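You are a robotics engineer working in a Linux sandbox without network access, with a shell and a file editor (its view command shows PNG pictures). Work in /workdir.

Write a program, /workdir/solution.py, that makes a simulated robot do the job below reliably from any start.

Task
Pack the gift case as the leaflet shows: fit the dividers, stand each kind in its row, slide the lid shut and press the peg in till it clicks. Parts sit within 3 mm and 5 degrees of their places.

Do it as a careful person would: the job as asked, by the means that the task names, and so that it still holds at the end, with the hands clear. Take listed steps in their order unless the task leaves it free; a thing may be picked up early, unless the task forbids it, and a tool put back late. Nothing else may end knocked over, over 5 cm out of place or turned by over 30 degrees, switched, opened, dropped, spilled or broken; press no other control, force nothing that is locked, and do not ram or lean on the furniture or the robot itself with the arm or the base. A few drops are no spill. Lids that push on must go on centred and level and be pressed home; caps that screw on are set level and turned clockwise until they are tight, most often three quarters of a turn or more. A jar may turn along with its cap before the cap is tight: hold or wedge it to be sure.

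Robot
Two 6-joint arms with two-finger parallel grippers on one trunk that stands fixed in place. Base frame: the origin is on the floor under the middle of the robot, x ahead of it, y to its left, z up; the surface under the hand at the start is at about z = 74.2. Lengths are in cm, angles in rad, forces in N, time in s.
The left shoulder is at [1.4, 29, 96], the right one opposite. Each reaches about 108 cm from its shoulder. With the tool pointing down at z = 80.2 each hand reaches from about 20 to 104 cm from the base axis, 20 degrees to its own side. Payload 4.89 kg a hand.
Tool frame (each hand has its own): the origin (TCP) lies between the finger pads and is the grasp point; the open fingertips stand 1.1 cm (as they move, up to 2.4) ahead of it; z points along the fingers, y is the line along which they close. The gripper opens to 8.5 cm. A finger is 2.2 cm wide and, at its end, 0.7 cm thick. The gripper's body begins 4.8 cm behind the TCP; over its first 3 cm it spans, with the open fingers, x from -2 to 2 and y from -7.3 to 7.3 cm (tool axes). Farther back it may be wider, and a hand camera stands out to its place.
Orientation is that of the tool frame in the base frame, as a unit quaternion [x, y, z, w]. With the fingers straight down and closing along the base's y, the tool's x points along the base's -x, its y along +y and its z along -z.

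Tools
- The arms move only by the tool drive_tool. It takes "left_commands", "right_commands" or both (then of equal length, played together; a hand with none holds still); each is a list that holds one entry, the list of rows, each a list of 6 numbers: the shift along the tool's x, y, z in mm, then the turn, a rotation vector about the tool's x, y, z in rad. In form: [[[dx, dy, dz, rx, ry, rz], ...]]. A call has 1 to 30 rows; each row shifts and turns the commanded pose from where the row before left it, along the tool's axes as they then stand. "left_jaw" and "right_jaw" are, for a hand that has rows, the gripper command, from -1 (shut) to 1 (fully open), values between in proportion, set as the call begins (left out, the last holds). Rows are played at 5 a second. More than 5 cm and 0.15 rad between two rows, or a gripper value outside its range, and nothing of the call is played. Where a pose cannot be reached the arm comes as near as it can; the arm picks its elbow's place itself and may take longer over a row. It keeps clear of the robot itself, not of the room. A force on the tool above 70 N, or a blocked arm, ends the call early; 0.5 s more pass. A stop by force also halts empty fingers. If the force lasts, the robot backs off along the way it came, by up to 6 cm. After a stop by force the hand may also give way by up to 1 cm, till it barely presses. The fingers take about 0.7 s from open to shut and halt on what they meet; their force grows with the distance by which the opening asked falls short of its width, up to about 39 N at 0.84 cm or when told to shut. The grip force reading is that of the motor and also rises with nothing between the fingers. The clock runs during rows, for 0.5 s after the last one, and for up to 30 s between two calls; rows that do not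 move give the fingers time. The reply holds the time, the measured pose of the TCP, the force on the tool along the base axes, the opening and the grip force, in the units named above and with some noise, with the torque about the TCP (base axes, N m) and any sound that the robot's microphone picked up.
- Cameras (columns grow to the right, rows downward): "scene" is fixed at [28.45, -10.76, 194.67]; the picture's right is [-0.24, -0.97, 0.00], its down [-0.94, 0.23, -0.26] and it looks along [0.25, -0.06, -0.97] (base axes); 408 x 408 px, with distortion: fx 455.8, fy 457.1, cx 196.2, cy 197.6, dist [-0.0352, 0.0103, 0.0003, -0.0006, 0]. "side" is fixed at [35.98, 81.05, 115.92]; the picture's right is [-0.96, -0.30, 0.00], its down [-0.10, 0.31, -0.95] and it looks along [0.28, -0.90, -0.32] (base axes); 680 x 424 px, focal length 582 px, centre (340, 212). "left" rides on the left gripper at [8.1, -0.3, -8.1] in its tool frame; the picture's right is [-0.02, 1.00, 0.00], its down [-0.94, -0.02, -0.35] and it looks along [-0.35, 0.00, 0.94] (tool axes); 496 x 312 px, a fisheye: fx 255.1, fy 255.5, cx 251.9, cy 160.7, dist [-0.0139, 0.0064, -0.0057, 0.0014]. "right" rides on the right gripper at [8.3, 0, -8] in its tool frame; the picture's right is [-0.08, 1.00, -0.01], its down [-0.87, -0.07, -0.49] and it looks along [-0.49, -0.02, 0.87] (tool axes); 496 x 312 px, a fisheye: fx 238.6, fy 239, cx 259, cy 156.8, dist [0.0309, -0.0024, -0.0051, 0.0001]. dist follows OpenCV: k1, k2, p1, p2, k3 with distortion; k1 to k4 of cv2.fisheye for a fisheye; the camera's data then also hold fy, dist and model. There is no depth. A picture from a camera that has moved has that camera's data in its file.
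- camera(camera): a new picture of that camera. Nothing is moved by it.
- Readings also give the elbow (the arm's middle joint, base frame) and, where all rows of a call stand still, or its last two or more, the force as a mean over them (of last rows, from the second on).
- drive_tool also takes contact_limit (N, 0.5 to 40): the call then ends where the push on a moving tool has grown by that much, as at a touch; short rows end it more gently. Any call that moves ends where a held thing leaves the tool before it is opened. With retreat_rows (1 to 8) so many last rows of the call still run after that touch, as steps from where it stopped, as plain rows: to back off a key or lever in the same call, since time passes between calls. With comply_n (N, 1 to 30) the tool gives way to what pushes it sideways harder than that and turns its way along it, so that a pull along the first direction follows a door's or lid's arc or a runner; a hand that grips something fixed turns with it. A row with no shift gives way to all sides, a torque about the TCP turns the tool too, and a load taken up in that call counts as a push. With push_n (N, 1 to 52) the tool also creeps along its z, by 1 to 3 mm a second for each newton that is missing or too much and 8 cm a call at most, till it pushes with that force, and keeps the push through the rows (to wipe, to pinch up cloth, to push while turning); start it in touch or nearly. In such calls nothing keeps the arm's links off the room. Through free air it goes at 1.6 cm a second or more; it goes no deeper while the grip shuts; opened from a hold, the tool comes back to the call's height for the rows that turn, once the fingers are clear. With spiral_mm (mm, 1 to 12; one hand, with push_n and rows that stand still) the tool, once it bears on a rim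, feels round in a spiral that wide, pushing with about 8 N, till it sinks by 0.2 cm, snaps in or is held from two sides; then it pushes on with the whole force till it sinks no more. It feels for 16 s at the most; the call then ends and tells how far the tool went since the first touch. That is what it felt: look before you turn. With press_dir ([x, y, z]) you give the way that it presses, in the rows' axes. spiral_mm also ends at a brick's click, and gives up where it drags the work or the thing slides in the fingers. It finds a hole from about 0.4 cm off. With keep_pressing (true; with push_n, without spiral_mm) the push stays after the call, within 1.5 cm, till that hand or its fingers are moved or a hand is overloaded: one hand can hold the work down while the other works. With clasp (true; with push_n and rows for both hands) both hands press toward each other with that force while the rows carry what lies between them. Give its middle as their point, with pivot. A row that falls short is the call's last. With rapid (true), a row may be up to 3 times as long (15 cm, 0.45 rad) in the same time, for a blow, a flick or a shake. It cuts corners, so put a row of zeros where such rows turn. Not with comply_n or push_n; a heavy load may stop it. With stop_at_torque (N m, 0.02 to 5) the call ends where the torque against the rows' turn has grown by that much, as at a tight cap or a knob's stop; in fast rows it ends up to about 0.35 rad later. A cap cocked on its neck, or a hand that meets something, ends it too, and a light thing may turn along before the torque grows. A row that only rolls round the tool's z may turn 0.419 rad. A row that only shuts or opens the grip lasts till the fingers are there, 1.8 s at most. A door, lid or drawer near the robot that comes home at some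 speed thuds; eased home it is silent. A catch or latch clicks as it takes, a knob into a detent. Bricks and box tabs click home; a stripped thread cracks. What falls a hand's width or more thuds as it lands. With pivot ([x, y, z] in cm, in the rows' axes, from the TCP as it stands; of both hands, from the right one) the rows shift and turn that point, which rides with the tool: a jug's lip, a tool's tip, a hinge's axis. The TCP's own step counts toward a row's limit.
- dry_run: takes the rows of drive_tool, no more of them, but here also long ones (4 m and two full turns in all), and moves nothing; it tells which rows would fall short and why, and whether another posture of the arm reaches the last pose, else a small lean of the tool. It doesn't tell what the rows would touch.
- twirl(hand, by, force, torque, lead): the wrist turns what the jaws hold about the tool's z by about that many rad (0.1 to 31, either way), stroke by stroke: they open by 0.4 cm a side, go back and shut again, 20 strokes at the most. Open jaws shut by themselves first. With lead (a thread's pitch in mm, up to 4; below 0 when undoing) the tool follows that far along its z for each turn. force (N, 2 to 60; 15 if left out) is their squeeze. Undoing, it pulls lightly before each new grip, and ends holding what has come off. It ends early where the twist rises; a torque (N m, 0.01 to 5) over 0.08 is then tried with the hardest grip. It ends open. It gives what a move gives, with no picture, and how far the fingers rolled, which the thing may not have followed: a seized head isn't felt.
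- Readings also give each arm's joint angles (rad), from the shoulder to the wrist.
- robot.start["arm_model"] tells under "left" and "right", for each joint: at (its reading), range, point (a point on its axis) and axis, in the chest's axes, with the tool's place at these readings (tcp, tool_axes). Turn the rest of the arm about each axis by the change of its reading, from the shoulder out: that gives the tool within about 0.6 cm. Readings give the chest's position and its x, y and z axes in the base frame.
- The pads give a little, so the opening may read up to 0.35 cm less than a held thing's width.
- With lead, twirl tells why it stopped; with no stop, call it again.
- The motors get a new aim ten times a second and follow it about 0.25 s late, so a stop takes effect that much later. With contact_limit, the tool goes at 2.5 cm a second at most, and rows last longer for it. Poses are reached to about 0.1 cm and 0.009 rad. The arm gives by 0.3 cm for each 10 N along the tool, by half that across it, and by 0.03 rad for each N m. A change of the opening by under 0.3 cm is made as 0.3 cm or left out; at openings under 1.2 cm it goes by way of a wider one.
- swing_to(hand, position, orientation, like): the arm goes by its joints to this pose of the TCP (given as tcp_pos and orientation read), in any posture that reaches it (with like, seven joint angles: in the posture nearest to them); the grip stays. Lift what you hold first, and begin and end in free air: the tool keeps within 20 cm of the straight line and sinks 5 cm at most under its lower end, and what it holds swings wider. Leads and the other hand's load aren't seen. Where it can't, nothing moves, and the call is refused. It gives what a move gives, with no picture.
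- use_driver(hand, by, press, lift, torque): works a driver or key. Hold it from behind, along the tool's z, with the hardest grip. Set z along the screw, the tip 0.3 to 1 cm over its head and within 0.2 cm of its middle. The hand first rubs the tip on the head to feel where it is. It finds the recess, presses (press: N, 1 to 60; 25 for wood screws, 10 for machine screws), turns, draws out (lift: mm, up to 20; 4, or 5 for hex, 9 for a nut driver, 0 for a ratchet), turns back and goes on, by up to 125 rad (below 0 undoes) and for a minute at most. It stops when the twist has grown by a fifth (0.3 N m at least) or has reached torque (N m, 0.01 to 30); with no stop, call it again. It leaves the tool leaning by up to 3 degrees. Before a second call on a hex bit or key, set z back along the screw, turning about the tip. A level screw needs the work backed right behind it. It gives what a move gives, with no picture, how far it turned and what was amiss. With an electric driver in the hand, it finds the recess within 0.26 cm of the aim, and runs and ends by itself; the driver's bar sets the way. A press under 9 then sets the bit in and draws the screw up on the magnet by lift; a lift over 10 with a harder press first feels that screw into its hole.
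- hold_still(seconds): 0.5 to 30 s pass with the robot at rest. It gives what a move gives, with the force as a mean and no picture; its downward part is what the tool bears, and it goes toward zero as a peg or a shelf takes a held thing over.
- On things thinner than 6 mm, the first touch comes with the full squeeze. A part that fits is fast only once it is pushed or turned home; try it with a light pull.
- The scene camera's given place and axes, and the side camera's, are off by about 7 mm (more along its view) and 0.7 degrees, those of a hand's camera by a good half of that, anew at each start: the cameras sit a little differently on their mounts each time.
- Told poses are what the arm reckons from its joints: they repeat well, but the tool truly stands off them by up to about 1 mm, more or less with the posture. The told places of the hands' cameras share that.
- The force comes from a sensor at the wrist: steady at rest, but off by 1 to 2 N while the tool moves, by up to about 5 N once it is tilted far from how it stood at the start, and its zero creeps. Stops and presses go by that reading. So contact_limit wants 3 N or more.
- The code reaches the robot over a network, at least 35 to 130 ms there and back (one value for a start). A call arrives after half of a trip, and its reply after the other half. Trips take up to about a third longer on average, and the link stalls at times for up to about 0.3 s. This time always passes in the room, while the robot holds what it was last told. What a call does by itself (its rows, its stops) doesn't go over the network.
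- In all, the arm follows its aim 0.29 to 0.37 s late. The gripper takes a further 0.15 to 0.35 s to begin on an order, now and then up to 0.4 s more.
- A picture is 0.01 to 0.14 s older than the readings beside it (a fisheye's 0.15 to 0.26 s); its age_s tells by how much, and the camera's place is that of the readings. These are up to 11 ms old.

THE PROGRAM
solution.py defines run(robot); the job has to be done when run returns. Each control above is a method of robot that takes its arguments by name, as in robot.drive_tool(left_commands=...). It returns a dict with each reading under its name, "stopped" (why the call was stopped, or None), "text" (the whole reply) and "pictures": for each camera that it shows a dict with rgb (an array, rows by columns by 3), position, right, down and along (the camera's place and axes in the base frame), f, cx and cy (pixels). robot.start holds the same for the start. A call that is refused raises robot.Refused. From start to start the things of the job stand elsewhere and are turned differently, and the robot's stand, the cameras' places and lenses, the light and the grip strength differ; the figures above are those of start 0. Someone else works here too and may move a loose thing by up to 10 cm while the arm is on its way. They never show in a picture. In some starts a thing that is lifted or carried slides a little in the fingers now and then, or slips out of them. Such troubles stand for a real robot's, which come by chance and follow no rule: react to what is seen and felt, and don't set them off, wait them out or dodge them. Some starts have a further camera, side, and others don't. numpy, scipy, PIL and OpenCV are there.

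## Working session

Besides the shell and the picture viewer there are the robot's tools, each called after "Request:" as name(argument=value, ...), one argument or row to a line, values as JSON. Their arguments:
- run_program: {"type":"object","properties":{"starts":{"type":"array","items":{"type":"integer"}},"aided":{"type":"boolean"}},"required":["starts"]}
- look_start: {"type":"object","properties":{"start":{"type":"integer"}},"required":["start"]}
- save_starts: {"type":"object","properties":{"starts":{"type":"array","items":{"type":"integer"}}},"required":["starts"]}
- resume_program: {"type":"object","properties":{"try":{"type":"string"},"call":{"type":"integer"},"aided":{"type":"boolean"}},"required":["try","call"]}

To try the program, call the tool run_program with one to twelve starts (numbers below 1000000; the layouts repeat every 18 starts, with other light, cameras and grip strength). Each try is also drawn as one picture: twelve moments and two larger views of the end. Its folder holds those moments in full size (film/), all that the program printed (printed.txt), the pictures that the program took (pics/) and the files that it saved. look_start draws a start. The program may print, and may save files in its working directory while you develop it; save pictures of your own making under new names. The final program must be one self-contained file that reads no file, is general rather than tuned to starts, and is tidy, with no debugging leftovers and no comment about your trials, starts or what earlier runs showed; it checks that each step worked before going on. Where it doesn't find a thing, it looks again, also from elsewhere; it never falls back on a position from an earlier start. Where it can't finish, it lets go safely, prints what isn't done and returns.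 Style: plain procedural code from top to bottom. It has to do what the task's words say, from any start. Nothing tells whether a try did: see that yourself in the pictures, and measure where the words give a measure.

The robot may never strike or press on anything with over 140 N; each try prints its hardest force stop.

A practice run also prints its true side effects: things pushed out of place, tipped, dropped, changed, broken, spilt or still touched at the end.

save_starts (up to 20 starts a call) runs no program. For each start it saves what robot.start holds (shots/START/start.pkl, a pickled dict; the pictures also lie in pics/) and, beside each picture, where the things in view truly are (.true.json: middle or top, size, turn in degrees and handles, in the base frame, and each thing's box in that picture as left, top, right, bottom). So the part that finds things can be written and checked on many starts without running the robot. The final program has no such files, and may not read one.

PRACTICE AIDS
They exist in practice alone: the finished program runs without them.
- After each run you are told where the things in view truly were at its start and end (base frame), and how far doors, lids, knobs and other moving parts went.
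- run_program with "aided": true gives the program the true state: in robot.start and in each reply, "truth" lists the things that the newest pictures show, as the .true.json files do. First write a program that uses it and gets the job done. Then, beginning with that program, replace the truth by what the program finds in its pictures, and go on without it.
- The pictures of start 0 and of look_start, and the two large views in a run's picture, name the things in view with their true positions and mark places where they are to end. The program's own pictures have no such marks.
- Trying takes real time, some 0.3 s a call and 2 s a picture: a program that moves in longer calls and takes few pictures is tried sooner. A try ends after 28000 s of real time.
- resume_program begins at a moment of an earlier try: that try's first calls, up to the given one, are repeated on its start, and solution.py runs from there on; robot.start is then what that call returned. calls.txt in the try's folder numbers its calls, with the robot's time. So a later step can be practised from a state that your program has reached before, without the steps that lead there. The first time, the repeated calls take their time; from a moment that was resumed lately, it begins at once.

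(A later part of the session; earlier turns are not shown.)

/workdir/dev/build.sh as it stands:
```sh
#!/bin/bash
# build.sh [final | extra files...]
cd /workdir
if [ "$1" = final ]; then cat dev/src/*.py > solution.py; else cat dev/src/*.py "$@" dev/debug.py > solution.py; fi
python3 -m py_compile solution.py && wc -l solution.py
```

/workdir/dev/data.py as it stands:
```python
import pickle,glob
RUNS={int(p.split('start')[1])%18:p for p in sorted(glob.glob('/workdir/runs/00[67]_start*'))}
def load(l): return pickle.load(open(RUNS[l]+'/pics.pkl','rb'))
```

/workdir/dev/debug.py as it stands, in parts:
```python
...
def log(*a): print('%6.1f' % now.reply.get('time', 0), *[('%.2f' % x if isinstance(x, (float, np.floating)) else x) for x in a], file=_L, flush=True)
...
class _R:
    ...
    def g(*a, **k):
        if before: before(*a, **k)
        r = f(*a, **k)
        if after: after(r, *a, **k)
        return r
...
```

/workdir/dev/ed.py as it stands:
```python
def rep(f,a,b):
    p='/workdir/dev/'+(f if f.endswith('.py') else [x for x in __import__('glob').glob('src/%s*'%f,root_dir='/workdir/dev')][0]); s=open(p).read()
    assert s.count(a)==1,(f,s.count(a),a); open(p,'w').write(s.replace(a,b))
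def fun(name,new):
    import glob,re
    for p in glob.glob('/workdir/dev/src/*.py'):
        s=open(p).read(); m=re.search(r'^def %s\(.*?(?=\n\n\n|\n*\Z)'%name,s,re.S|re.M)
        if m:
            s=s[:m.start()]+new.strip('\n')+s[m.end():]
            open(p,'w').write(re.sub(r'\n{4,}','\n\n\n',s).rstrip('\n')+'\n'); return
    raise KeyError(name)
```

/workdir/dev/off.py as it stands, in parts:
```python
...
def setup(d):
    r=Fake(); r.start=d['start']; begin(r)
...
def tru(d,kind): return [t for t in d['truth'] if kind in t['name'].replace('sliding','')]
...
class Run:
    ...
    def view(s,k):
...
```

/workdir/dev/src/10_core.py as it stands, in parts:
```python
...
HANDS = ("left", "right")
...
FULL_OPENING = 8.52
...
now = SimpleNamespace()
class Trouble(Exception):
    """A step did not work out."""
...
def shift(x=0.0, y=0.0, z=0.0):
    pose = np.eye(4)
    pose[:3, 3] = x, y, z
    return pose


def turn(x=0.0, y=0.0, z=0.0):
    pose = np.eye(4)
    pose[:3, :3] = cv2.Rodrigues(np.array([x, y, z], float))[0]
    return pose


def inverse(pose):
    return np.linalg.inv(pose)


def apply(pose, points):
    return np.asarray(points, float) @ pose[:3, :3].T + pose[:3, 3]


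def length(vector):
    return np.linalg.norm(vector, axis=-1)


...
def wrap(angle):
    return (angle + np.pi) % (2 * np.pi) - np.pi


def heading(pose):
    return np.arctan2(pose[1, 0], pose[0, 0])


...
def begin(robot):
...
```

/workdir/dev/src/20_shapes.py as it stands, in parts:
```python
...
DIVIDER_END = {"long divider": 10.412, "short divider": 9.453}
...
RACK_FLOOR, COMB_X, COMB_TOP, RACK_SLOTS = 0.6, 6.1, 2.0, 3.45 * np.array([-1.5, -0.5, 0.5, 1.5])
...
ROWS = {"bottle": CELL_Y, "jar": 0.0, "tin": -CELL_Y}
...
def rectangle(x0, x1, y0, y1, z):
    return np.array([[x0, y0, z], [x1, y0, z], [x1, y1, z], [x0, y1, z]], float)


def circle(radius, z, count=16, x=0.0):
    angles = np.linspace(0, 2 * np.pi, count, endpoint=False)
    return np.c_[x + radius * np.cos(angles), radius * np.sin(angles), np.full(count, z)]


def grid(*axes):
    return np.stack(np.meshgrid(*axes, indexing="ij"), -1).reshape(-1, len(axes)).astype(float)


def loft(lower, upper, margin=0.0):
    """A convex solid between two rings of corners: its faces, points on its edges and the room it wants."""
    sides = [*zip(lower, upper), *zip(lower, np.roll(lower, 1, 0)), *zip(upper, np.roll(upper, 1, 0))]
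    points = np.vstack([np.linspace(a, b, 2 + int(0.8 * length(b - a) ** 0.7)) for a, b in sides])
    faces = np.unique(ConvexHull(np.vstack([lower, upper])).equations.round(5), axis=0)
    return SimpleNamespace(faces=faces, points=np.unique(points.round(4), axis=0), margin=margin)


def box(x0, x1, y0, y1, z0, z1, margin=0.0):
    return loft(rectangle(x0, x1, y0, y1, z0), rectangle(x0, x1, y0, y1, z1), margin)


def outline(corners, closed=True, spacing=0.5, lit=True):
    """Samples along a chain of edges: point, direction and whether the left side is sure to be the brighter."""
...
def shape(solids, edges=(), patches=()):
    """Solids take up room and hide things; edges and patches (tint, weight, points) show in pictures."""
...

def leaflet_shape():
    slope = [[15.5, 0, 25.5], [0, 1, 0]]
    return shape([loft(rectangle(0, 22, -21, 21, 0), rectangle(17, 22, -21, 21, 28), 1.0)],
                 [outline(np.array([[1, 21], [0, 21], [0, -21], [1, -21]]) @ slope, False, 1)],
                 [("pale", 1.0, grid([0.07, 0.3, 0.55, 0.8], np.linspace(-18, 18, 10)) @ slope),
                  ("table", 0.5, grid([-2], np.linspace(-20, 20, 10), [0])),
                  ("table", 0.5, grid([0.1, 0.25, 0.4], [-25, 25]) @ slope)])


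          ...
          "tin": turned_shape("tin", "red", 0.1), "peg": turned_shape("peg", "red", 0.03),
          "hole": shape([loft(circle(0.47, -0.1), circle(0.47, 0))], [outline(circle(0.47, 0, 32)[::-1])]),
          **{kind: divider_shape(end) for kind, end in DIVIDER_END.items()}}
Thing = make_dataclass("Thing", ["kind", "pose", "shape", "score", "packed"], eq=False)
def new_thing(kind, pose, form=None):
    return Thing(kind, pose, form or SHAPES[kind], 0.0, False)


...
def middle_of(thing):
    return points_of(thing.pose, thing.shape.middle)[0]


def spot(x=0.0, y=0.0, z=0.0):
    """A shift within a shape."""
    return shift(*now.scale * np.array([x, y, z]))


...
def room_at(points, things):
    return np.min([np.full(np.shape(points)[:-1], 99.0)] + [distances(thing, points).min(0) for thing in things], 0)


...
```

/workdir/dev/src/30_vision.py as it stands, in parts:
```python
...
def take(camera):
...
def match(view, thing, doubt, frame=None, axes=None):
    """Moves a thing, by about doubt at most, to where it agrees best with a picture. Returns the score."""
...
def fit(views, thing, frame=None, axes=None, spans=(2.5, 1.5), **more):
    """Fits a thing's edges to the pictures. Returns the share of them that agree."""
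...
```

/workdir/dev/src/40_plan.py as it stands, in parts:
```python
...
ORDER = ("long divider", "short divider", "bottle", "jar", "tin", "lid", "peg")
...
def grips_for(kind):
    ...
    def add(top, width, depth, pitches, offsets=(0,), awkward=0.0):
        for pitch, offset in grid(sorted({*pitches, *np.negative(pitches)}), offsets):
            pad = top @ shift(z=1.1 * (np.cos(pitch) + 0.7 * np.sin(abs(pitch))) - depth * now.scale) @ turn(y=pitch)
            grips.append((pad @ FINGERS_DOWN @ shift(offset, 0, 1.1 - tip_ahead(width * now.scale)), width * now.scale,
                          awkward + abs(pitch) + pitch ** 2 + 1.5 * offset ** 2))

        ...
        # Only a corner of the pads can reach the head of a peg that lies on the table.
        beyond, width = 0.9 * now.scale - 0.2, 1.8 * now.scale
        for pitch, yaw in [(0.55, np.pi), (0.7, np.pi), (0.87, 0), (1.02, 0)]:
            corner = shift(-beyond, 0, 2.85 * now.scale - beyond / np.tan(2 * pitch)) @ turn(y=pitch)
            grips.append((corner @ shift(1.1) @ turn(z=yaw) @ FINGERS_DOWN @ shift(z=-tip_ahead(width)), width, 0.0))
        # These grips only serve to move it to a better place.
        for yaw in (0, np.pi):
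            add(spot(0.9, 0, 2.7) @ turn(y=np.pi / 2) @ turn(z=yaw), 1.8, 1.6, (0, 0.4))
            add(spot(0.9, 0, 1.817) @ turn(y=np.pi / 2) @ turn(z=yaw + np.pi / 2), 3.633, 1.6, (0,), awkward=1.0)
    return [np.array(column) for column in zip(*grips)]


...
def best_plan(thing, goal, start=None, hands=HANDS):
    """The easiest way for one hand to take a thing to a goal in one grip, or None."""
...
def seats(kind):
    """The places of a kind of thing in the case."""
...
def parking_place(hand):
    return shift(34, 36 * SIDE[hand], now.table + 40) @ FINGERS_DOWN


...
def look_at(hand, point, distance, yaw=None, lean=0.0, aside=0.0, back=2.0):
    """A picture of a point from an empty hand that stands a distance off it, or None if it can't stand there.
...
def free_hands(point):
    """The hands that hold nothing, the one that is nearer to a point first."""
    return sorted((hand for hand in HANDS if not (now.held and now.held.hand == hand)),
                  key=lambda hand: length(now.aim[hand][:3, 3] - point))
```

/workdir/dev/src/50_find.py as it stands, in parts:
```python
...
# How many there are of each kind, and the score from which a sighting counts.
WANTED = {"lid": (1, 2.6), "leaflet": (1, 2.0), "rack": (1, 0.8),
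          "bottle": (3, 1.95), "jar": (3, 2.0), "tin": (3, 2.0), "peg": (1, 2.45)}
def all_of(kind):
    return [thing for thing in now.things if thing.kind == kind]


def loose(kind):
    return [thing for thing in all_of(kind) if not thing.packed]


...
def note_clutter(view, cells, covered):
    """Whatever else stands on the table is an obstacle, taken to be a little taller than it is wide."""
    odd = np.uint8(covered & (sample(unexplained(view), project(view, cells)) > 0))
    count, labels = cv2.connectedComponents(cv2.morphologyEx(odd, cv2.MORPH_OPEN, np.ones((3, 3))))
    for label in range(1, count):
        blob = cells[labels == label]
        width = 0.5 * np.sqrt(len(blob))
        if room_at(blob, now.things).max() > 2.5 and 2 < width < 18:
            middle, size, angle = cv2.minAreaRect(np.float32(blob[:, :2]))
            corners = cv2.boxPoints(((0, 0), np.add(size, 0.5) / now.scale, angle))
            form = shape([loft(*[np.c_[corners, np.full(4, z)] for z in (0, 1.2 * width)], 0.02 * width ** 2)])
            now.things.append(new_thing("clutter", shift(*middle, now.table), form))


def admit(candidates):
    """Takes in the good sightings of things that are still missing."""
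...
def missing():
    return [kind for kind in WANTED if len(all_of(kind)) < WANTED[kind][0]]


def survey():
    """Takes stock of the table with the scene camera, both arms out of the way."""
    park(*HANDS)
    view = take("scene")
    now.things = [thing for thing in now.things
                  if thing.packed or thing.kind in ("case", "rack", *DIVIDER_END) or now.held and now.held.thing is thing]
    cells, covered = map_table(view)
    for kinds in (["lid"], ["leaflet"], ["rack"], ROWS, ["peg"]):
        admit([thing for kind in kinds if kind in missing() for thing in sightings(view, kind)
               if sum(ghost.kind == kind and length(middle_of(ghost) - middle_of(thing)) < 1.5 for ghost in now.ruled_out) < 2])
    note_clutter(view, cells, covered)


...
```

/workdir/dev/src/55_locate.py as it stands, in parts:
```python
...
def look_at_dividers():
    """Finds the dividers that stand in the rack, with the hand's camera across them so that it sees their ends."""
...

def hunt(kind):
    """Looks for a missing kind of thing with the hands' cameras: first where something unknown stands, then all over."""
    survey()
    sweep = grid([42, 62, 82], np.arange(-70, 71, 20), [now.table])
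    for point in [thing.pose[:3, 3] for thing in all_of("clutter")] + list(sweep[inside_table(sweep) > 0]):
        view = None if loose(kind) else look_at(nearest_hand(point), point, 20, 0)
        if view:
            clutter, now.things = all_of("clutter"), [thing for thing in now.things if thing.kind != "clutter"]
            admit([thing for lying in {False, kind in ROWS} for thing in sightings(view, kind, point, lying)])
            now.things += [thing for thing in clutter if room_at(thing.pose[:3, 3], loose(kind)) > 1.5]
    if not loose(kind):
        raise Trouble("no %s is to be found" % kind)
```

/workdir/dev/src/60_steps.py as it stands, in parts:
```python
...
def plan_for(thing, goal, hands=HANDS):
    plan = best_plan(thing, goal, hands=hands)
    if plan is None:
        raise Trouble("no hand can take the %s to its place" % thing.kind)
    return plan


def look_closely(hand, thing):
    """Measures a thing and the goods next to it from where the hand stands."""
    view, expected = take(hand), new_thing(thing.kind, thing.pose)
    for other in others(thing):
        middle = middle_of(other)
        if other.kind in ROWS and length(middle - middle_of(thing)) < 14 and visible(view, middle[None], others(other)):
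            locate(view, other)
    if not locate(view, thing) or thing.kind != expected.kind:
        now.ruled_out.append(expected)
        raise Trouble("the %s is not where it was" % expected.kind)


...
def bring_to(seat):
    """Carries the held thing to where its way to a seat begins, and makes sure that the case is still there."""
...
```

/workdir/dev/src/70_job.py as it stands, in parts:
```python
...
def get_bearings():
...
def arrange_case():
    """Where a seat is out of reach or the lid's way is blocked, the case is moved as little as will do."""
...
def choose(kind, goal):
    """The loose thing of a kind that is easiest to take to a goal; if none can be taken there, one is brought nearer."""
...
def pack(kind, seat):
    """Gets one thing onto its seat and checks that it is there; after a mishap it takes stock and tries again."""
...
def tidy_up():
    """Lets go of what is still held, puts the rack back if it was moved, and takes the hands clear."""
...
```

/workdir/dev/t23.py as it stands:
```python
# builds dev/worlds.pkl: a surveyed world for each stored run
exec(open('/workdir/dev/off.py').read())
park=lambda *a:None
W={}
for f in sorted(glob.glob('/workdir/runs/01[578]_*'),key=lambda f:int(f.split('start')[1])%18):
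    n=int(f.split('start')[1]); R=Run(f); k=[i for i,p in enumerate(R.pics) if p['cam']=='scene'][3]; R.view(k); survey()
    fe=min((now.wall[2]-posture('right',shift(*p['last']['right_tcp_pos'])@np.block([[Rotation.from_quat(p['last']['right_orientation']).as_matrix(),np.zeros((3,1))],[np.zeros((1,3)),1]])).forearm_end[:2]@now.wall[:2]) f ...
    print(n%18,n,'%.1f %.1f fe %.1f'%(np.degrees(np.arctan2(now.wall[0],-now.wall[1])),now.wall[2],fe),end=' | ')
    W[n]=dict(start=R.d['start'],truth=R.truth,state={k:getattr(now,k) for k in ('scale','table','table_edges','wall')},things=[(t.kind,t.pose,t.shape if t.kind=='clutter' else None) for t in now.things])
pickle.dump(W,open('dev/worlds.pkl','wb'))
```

View /workdir/v/a.png

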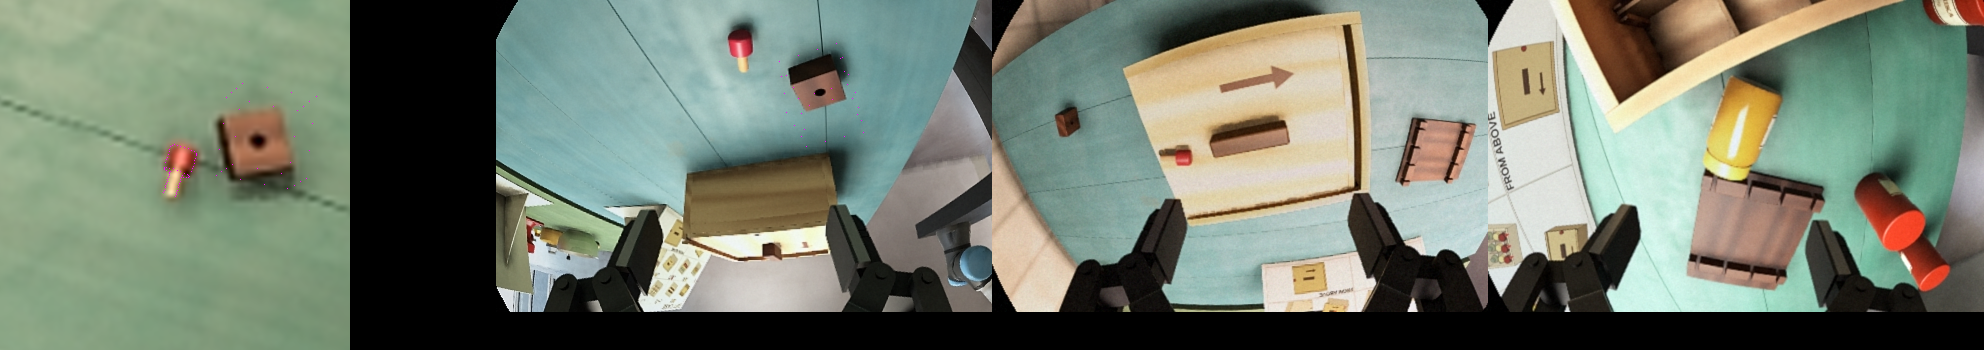

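```bash
cd /workdir && cat > /tmp/e.py <<'EOF'
exec(open('/workdir/dev/ed.py').read())
rep('50','''an obstacle, taken to be a little taller than it is wide."""''','''an obstacle; the wider it is, the taller it is taken to be."""''')
rep('50',"for z in (0, 1.2 * width)]","for z in (0, max(3, 2 * width - 5.5))]")
rep('40','''            add(spot(0.9, 0, 1.817) @''','''            add(spot(0.9, 0, 0.55) @ turn(y=np.pi / 2) @ turn(z=yaw), 0.8, 1.6, (0,), awkward=2.0)
            add(spot(0.9, 0, 1.817) @''')
rep('55','''def hunt(kind):''','''def views_around(point):
    """Pictures of a point from all round."""
    views = []
    for hand in sorted(free_hands(point), key=lambda hand: length(point - now.shoulder[hand])):
        for distance in (10, 16):
            if len(views) < 4:
                views += [view for yaw in (-2.4, -1.2, 0, 1.2, 2.4) if (view := look_at(hand, point, distance, yaw, back=-2))]
    return views


def hunt(kind):''')
EOF
python3 /tmp/e.py; cat > dev/t20.py <<'EOF'
# offline rehearsal of the job logic with the motions stubbed out; N or N+1000*k (randomised)
exec(open('/workdir/dev/off.py').read()); W=pickle.load(open('dev/worlds.pkl','rb'))
def world(n):
    d=W[n]; setup(d); vars(now).update(d['state']); now.things=[new_thing(*t) for t in d['things'] if t[0] not in (*ROWS,*DIVIDER_END)]; now.case=all_of('case')[0]
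    for k in list(ROWS)+list(DIVIDER_END):
        for t in tru(d,k): now.things.append(new_thing(k,shift(*t['centre'][:2],now.table+(RACK_FLOOR*now.scale if k in DIVIDER_END else 0))@turn(z=np.radians(t['yaw']))))
    now.aim={h:parking_place(h) for h in HANDS}
survey=look_into_case=look_at_dividers=park=travel=close_on=set_opening=lambda *a,**k:None
def fetch(t,g): plan_for(t,g); now.h=t
def set_down(p): OUT.append('relay %s %s->%s'%(now.h.kind,now.h.pose[:2,3].round(),p[:2,3].round())); now.h.pose=p
_drag=drag
def move(h,*g,**k): now.last=g[-1]
def tool(h): return getattr(now,'last',parking_place(h) if hasattr(now,'table') else np.eye(4))
def drag(t,p): OUT.append('drag %s %s %.0f'%(t.kind,(p-t.pose)[:2,3],np.degrees(wrap(heading(p)-heading(t.pose))))); _drag(t,p)
def hunt(k): raise Trouble('no '+k)
def rehearse():
    try:
        for kind in ORDER:
            for seat in seats(kind):
                arrange_case(); t=choose(kind,now.case.pose@seat); t.pose=now.case.pose@seat; t.packed=True
        tidy_up()
    except Trouble as e: OUT.append('FAIL %s'%e)
if __name__=='__main__':
  for l in map(int,sys.argv[1:]):
    world(l%1000); OUT=[]; t0=time.time()
    if l>=1000:
        rg=np.random.default_rng(l)
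        for t in all_of('peg'): m=shift(*middle_of(t)); t.pose=m@turn(z=rg.uniform(0,6.3))@inverse(m)@t.pose
    rehearse(); print(l%1000%18,l,'; '.join(OUT),'%.0fs'%(time.time()-t0),flush=True)
EOF
(python3 dev/t20.py 216 217 2 219 220 5 222 223 224 > v/r1.txt 2>&1 & python3 dev/t20.py 9 226 227 12 229 230 15 232 8 32 > v/r2.txt 2>&1; wait); cat v/r1.txt v/r2.txt | cut -c1-250
```

```text
0 216  52s
1 217  46s
2 2 relay peg [ 61. -32.]->[ 54. -22.] 50s
3 219 relay peg [ 76. -34.]->[ 59. -18.] 50s
4 220 relay peg [ 72. -36.]->[ 58. -19.] 42s
5 5 relay tin [103.   6.]->[70.  5.] 45s
6 222  49s
7 223 relay peg [ 68. -41.]->[ 54. -22.] 49s
8 224 FAIL the peg can't be brought within reach 48s
9 9 drag case [-2.5  0. ] -69; relay lid [105. -26.]->[ 92. -40.]; relay peg [ 87. -24.]->[68. -9.] 46s
10 226 relay peg [ 42. -47.]->[ 61. -18.] 28s
11 227 relay peg [ 67. -20.]->[ 58. -18.] 52s
12 12 relay lid [ 96. -22.]->[ 95. -18.]; relay peg [76. -9.]->[69. -7.] 42s
13 229 drag case [-2.5  0. ] 23; relay jar [ 67. -26.]->[68. 10.]; drag rack [-2.5 10. ] 0; relay peg [ 59. -59.]->[ 60. -18.]; drag rack [  2.5 -10. ] 0 49s
14 230 relay peg [ 68. -29.]->[ 58. -18.] 53s
15 15 drag case [-7.5  2.5] -57; relay bottle [ 63. -12.]->[68.  8.]; relay jar [76.  4.]->[75. 12.]; drag rack [-5. 10.] 0; relay bottle [91. 28.]->[70. 25.]; relay peg [ 59. -36.]->[ 60. -18.]; drag rack [  5. -10.] 0 66s
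16 232 relay peg [ 70. -49.]->[ 59. -15.] 40s
8 8 relay peg [ 52. -31.]->[ 49. -25.] 51s
14 32 relay peg [ 68. -30.]->[ 58. -18.] 50s
```

```bash
cd /workdir && cat > /tmp/t.py <<'EOF'
exec(open('/workdir/dev/off.py').read())
def block(a,h): return shape([box(-a,a,-a,a,0,h)],[outline(rectangle(-a,a,-a,a,h),lit=False),outline(circle(.45,h,12),lit=False)],[("dark",1.0,grid([-1,1],[-1,1],[h])),("table",0.8,circle(3.6,h,10))])
for name in ('018_start219','018_start226','018_start232','018_start223'):
    R=Run(name); L=open(R.path+'/log.txt').read(); import re
    ks=[int(k) for k in re.findall(r'locate peg \w+ pic (\d+)',L)][:2]; vs=[R.view(k) for k in ks]
    c=min(all_of('clutter'),key=lambda t:t.shape.size); now.things.remove(c); out=[]
    for a in (1.6,1.7,1.8,1.9):
      for h in (1.6,2,2.2,2.4,2.8):
        best=0
        for yaw in (0,.5,1):
            t=new_thing('block',c.pose@turn(z=yaw),block(a,h)); match(vs[0],t,1.5); best=max(best,fit(vs,t))
        out.append((round(best,2),a,h))
    print(name,sorted(out)[::-1][:4])
EOF
python3 /tmp/t.py
```

```text
018_start219 [(np.float64(0.55), 1.9, 2.8), (np.float64(0.55), 1.9, 2.2), (np.float64(0.46), 1.9, 2.4), (np.float64(0.44), 1.9, 2)]
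018_start226 [(np.float64(0.59), 1.9, 2.4), (np.float64(0.53), 1.9, 2.2), (np.float64(0.47), 1.9, 2.8), (np.float64(0.46), 1.8, 2.4)]
018_start232 [(np.float64(0.18), 1.6, 2.2), (np.float64(0.18), 1.6, 2), (np.float64(0.17), 1.6, 1.6), (np.float64(0.12), 1.9, 2.8)]
018_start223 [(np.float64(0.49), 1.9, 2.8), (np.float64(0.41), 1.9, 2.4), (np.float64(0.41), 1.9, 2.2), (np.float64(0.32), 1.8, 2.8)]
```

```bash
cd /workdir && sed -i 's/(1.6,1.7,1.8,1.9)/(1.95,2.0,2.05,2.1)/; s/(1.6,2,2.2,2.4,2.8)/(2,2.2,2.4,2.6,2.8,3)/; s/round(best,2)/round(float(best),2)/' /tmp/t.py && python3 /tmp/t.py
```

```text
018_start219 [(0.89, 2.05, 2.2), (0.88, 2.0, 2.2), (0.73, 2.0, 2.6), (0.7, 1.95, 2.2)]
018_start226 [(0.91, 2.0, 2.4), (0.89, 2.0, 2.2), (0.86, 1.95, 2.4), (0.84, 2.05, 2.2)]
018_start232 [(0.13, 2.05, 2), (0.12, 2.1, 2.4), (0.12, 2.1, 2), (0.12, 2.05, 2.6)]
018_start223 [(0.68, 2.05, 2.2), (0.67, 2.0, 2.2), (0.66, 2.05, 2), (0.66, 2.0, 2.4)]
```

```bash
cd /workdir && cat > /tmp/e.py <<'EOF'
exec(open('/workdir/dev/ed.py').read())
rep('20','''          "hole": shape([loft(circle(0.47, -0.1), circle(0.47, 0))], [outline(circle(0.47, 0, 32)[::-1])]),
          **{kind''','''          "block": block_shape(), **{kind''')
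rep('20','''def leaflet_shape():''','''def block_shape():
    """The low block with a hole that lies by the peg."""
    return shape([box(-2, 2, -2, 2, 0, 2.25)], [outline(rectangle(-2, 2, -2, 2, 2.25), lit=False), outline(circle(0.45, 2.25, 12)[::-1])],
                 [("dark", 0.6, circle(1.2, 2.25, 8)), ("table", -1.0, circle(1.3, 2.25, 8)), ("table", 1.0, circle(3.8, 2.25, 10))])


def leaflet_shape():''')
rep('50','''"rack": (1, 0.8),''','''"rack": (1, 0.8), "block": (1, 2.0),''')
rep('50','''ROWS, ["peg"]):''','''[*ROWS, "block"], ["peg"]):''')
rep('60','''other.kind in ROWS and length(middle''','''other.kind in (*ROWS, "block") and length(middle''')
rep('60','''and the goods next to it''','''and the small things next to it''')
EOF
python3 /tmp/e.py; python3 - <<'EOF'
s=open('/workdir/dev/t23.py').read()
a=s.index('    fe=min'); b=s.index('    W[n]')
s=s[:a]+"    print(n,*['%.2f'%t.score for t in all_of('block')],'/%.2f'%max([t.score for t in CAND if t.kind=='block' and room_at(middle_of(t),now.things)>1],default=0),missing(),len(all_of('clutter')),end=' | '); CAND.clear()\n"+s[b:]
s=s.replace("W={}","W={}; CAND=[]; _admit=admit\ndef admit(c): CAND.extend(c); _admit(c)")
open('/workdir/dev/t23.py','w').write(s)
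EOF
python3 dev/t23.py; python3 dev/t20.py 224 1224 2224
```

```text
216 2.82 /0.00 [] 1 | 18 3.12 /0.00 ['bottle'] 1 | 19 /0.00 ['block', 'bottle', 'jar'] 2 | 217 2.05 /0.00 [] 1 | 2 2.86 /0.00 [] 1 | 219 2.84 /0.00 [] 1 | 21 3.12 /0.00 ['bottle'] 2 | 220 2.97 /0.00 ['jar'] 2 | 22 3.15 /0.00 [] 3 | 5 3.02 /0.00 [] 2 | 222 2.39 /0.00 [] 0 | 24 2.52 /0.00 [] 1 | 25 2.81 /0.00 [] 1 | 223 2.74 /0.00 [] 1 | 8 2.86 /0.00 [] 1 | 224 3.07 /0.00 [] 1 | 9 2.84 /0.00 [] 2 | 226 2.98 /0.00 [] 2 | 28 2.87 /0.00 [] 2 | 11 2.13 /0.00 [] 1 | 227 2.48 /0.00 [] 1 | 12 2.72 /0.00 [] 1 | 13 2.96 /0.00 [] 1 | 229 3.10 /0.00 [] 1 | 32 3.03 /0.00 [] 1 | 230 2.95 /0.00 [] 1 | 15 2.90 /0.00 [] 0 | 232 2.51 /0.00 [] 1 | 8 224  45s
8 1224  45s
8 2224 relay peg [ 54. -30.]->[ 51. -24.] 46s
```

```bash
cd /workdir && cat > dev/drop.py <<'EOF'

# ---- practice only: lets the held thing fall at a given share of the next traverse
_D = dict(at=None, rg=None)
_drive0 = drive
def drive(hand, rows, **options):
    if _D['at'] is not None and now.held and now.held.hand == hand and not options:
        rows = np.array(rows); far = length((rows[:, :3].sum(0) @ tool(hand)[:3, :3].T)[:2]) > 50
        if far or _D['at'] < 0:
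            k = int(np.clip(abs(_D['at']) * len(rows) - 2, 0, len(rows) - 1)); w = now.held.width; end = _D['at'] >= 1; _D['at'] = None
            if end: k = len(rows); rows = np.vstack([rows, np.zeros((2, 6))])
            if k: _drive0(hand, rows[:k])
            _drive0(hand, rows[k:k + 4], **{hand + '_jaw': min(1, 2 * (w + 1.0) / FULL_OPENING - 1)})
            _drive0(hand, [[0] * 6], **{hand + '_jaw': -1}); log('FORCED DROP', now.held.thing.kind, tool(hand)[:3, 3])
            return 'the held thing left the tool'
    return _drive0(hand, rows, **options)
EOF
cat > dev/x5.py <<'EOF'
def run(robot):
    begin(robot); get_bearings(); rg=np.random.default_rng(int(abs(robot.start['left_tcp_pos'][0])*1000))
    steps=[(k,s) for k in ORDER for s in seats(k)]; divs=rg.random()<0.5
    n=int(rg.integers(3)) if divs else int(rg.integers(4,11))
    for k,s in steps[:n]: pack(k,s)
    todo=steps[n:4]+[steps[i] for i in (4,7,10,14)] if divs else [steps[n],steps[12],steps[9 if n<9 else 11],steps[14],steps[13]]
    stock={k:list(loose(k)) for k in ORDER}
    for i,(kind,seat) in enumerate(todo):
        try:
            goal=now.case.pose@seat
            if i==0 and divs: look_at_dividers()
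            t=next((t for t in loose(kind) if best_plan(t,goal)),None)
            if t is None: continue
            fetch(t,goal); _D['at']=rg.uniform(.8,1.1) if i==0 or i==1 and not divs else rg.uniform(0,.7) if kind!='peg' else rg.uniform(.3,.8)
            try: bring_to(seat)
            except Trouble: pass
            hand=now.held.hand; at=tool(hand)[:3,3]; now.held=None; now.things.remove(t); park(*HANDS); take('scene')
            known=[middle_of(o) for o in now.things if o.kind==kind]+_D.setdefault(kind,[np.zeros(3)])
            u=max([u for u in _TR['t'] if kind in u['name'].replace('sliding','')],key=lambda u:min(length(c-u['centre']) for c in known),default=None)
            if u is None or min(length(c-u['centre']) for c in known)<1.5: log('FELL',kind,'out of sight'); continue
            c=np.array(u['centre']); _D[kind].append(c); k0=len(_PICS)
            views_around(np.r_[c[:2]+rg.normal(0,2,2),now.table+6])
            log('FELL',kind,'n',n,'PICS',k0,len(_PICS)-1,'moved',length((c-at)[:2]),'case',apply(inverse(now.case.pose),c)/now.scale,'tilt',u['tilt'])
        except Trouble: now.held=None
EOF
dev/build.sh dev/drop.py dev/x5.py
```

```text
1735 solution.py
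```

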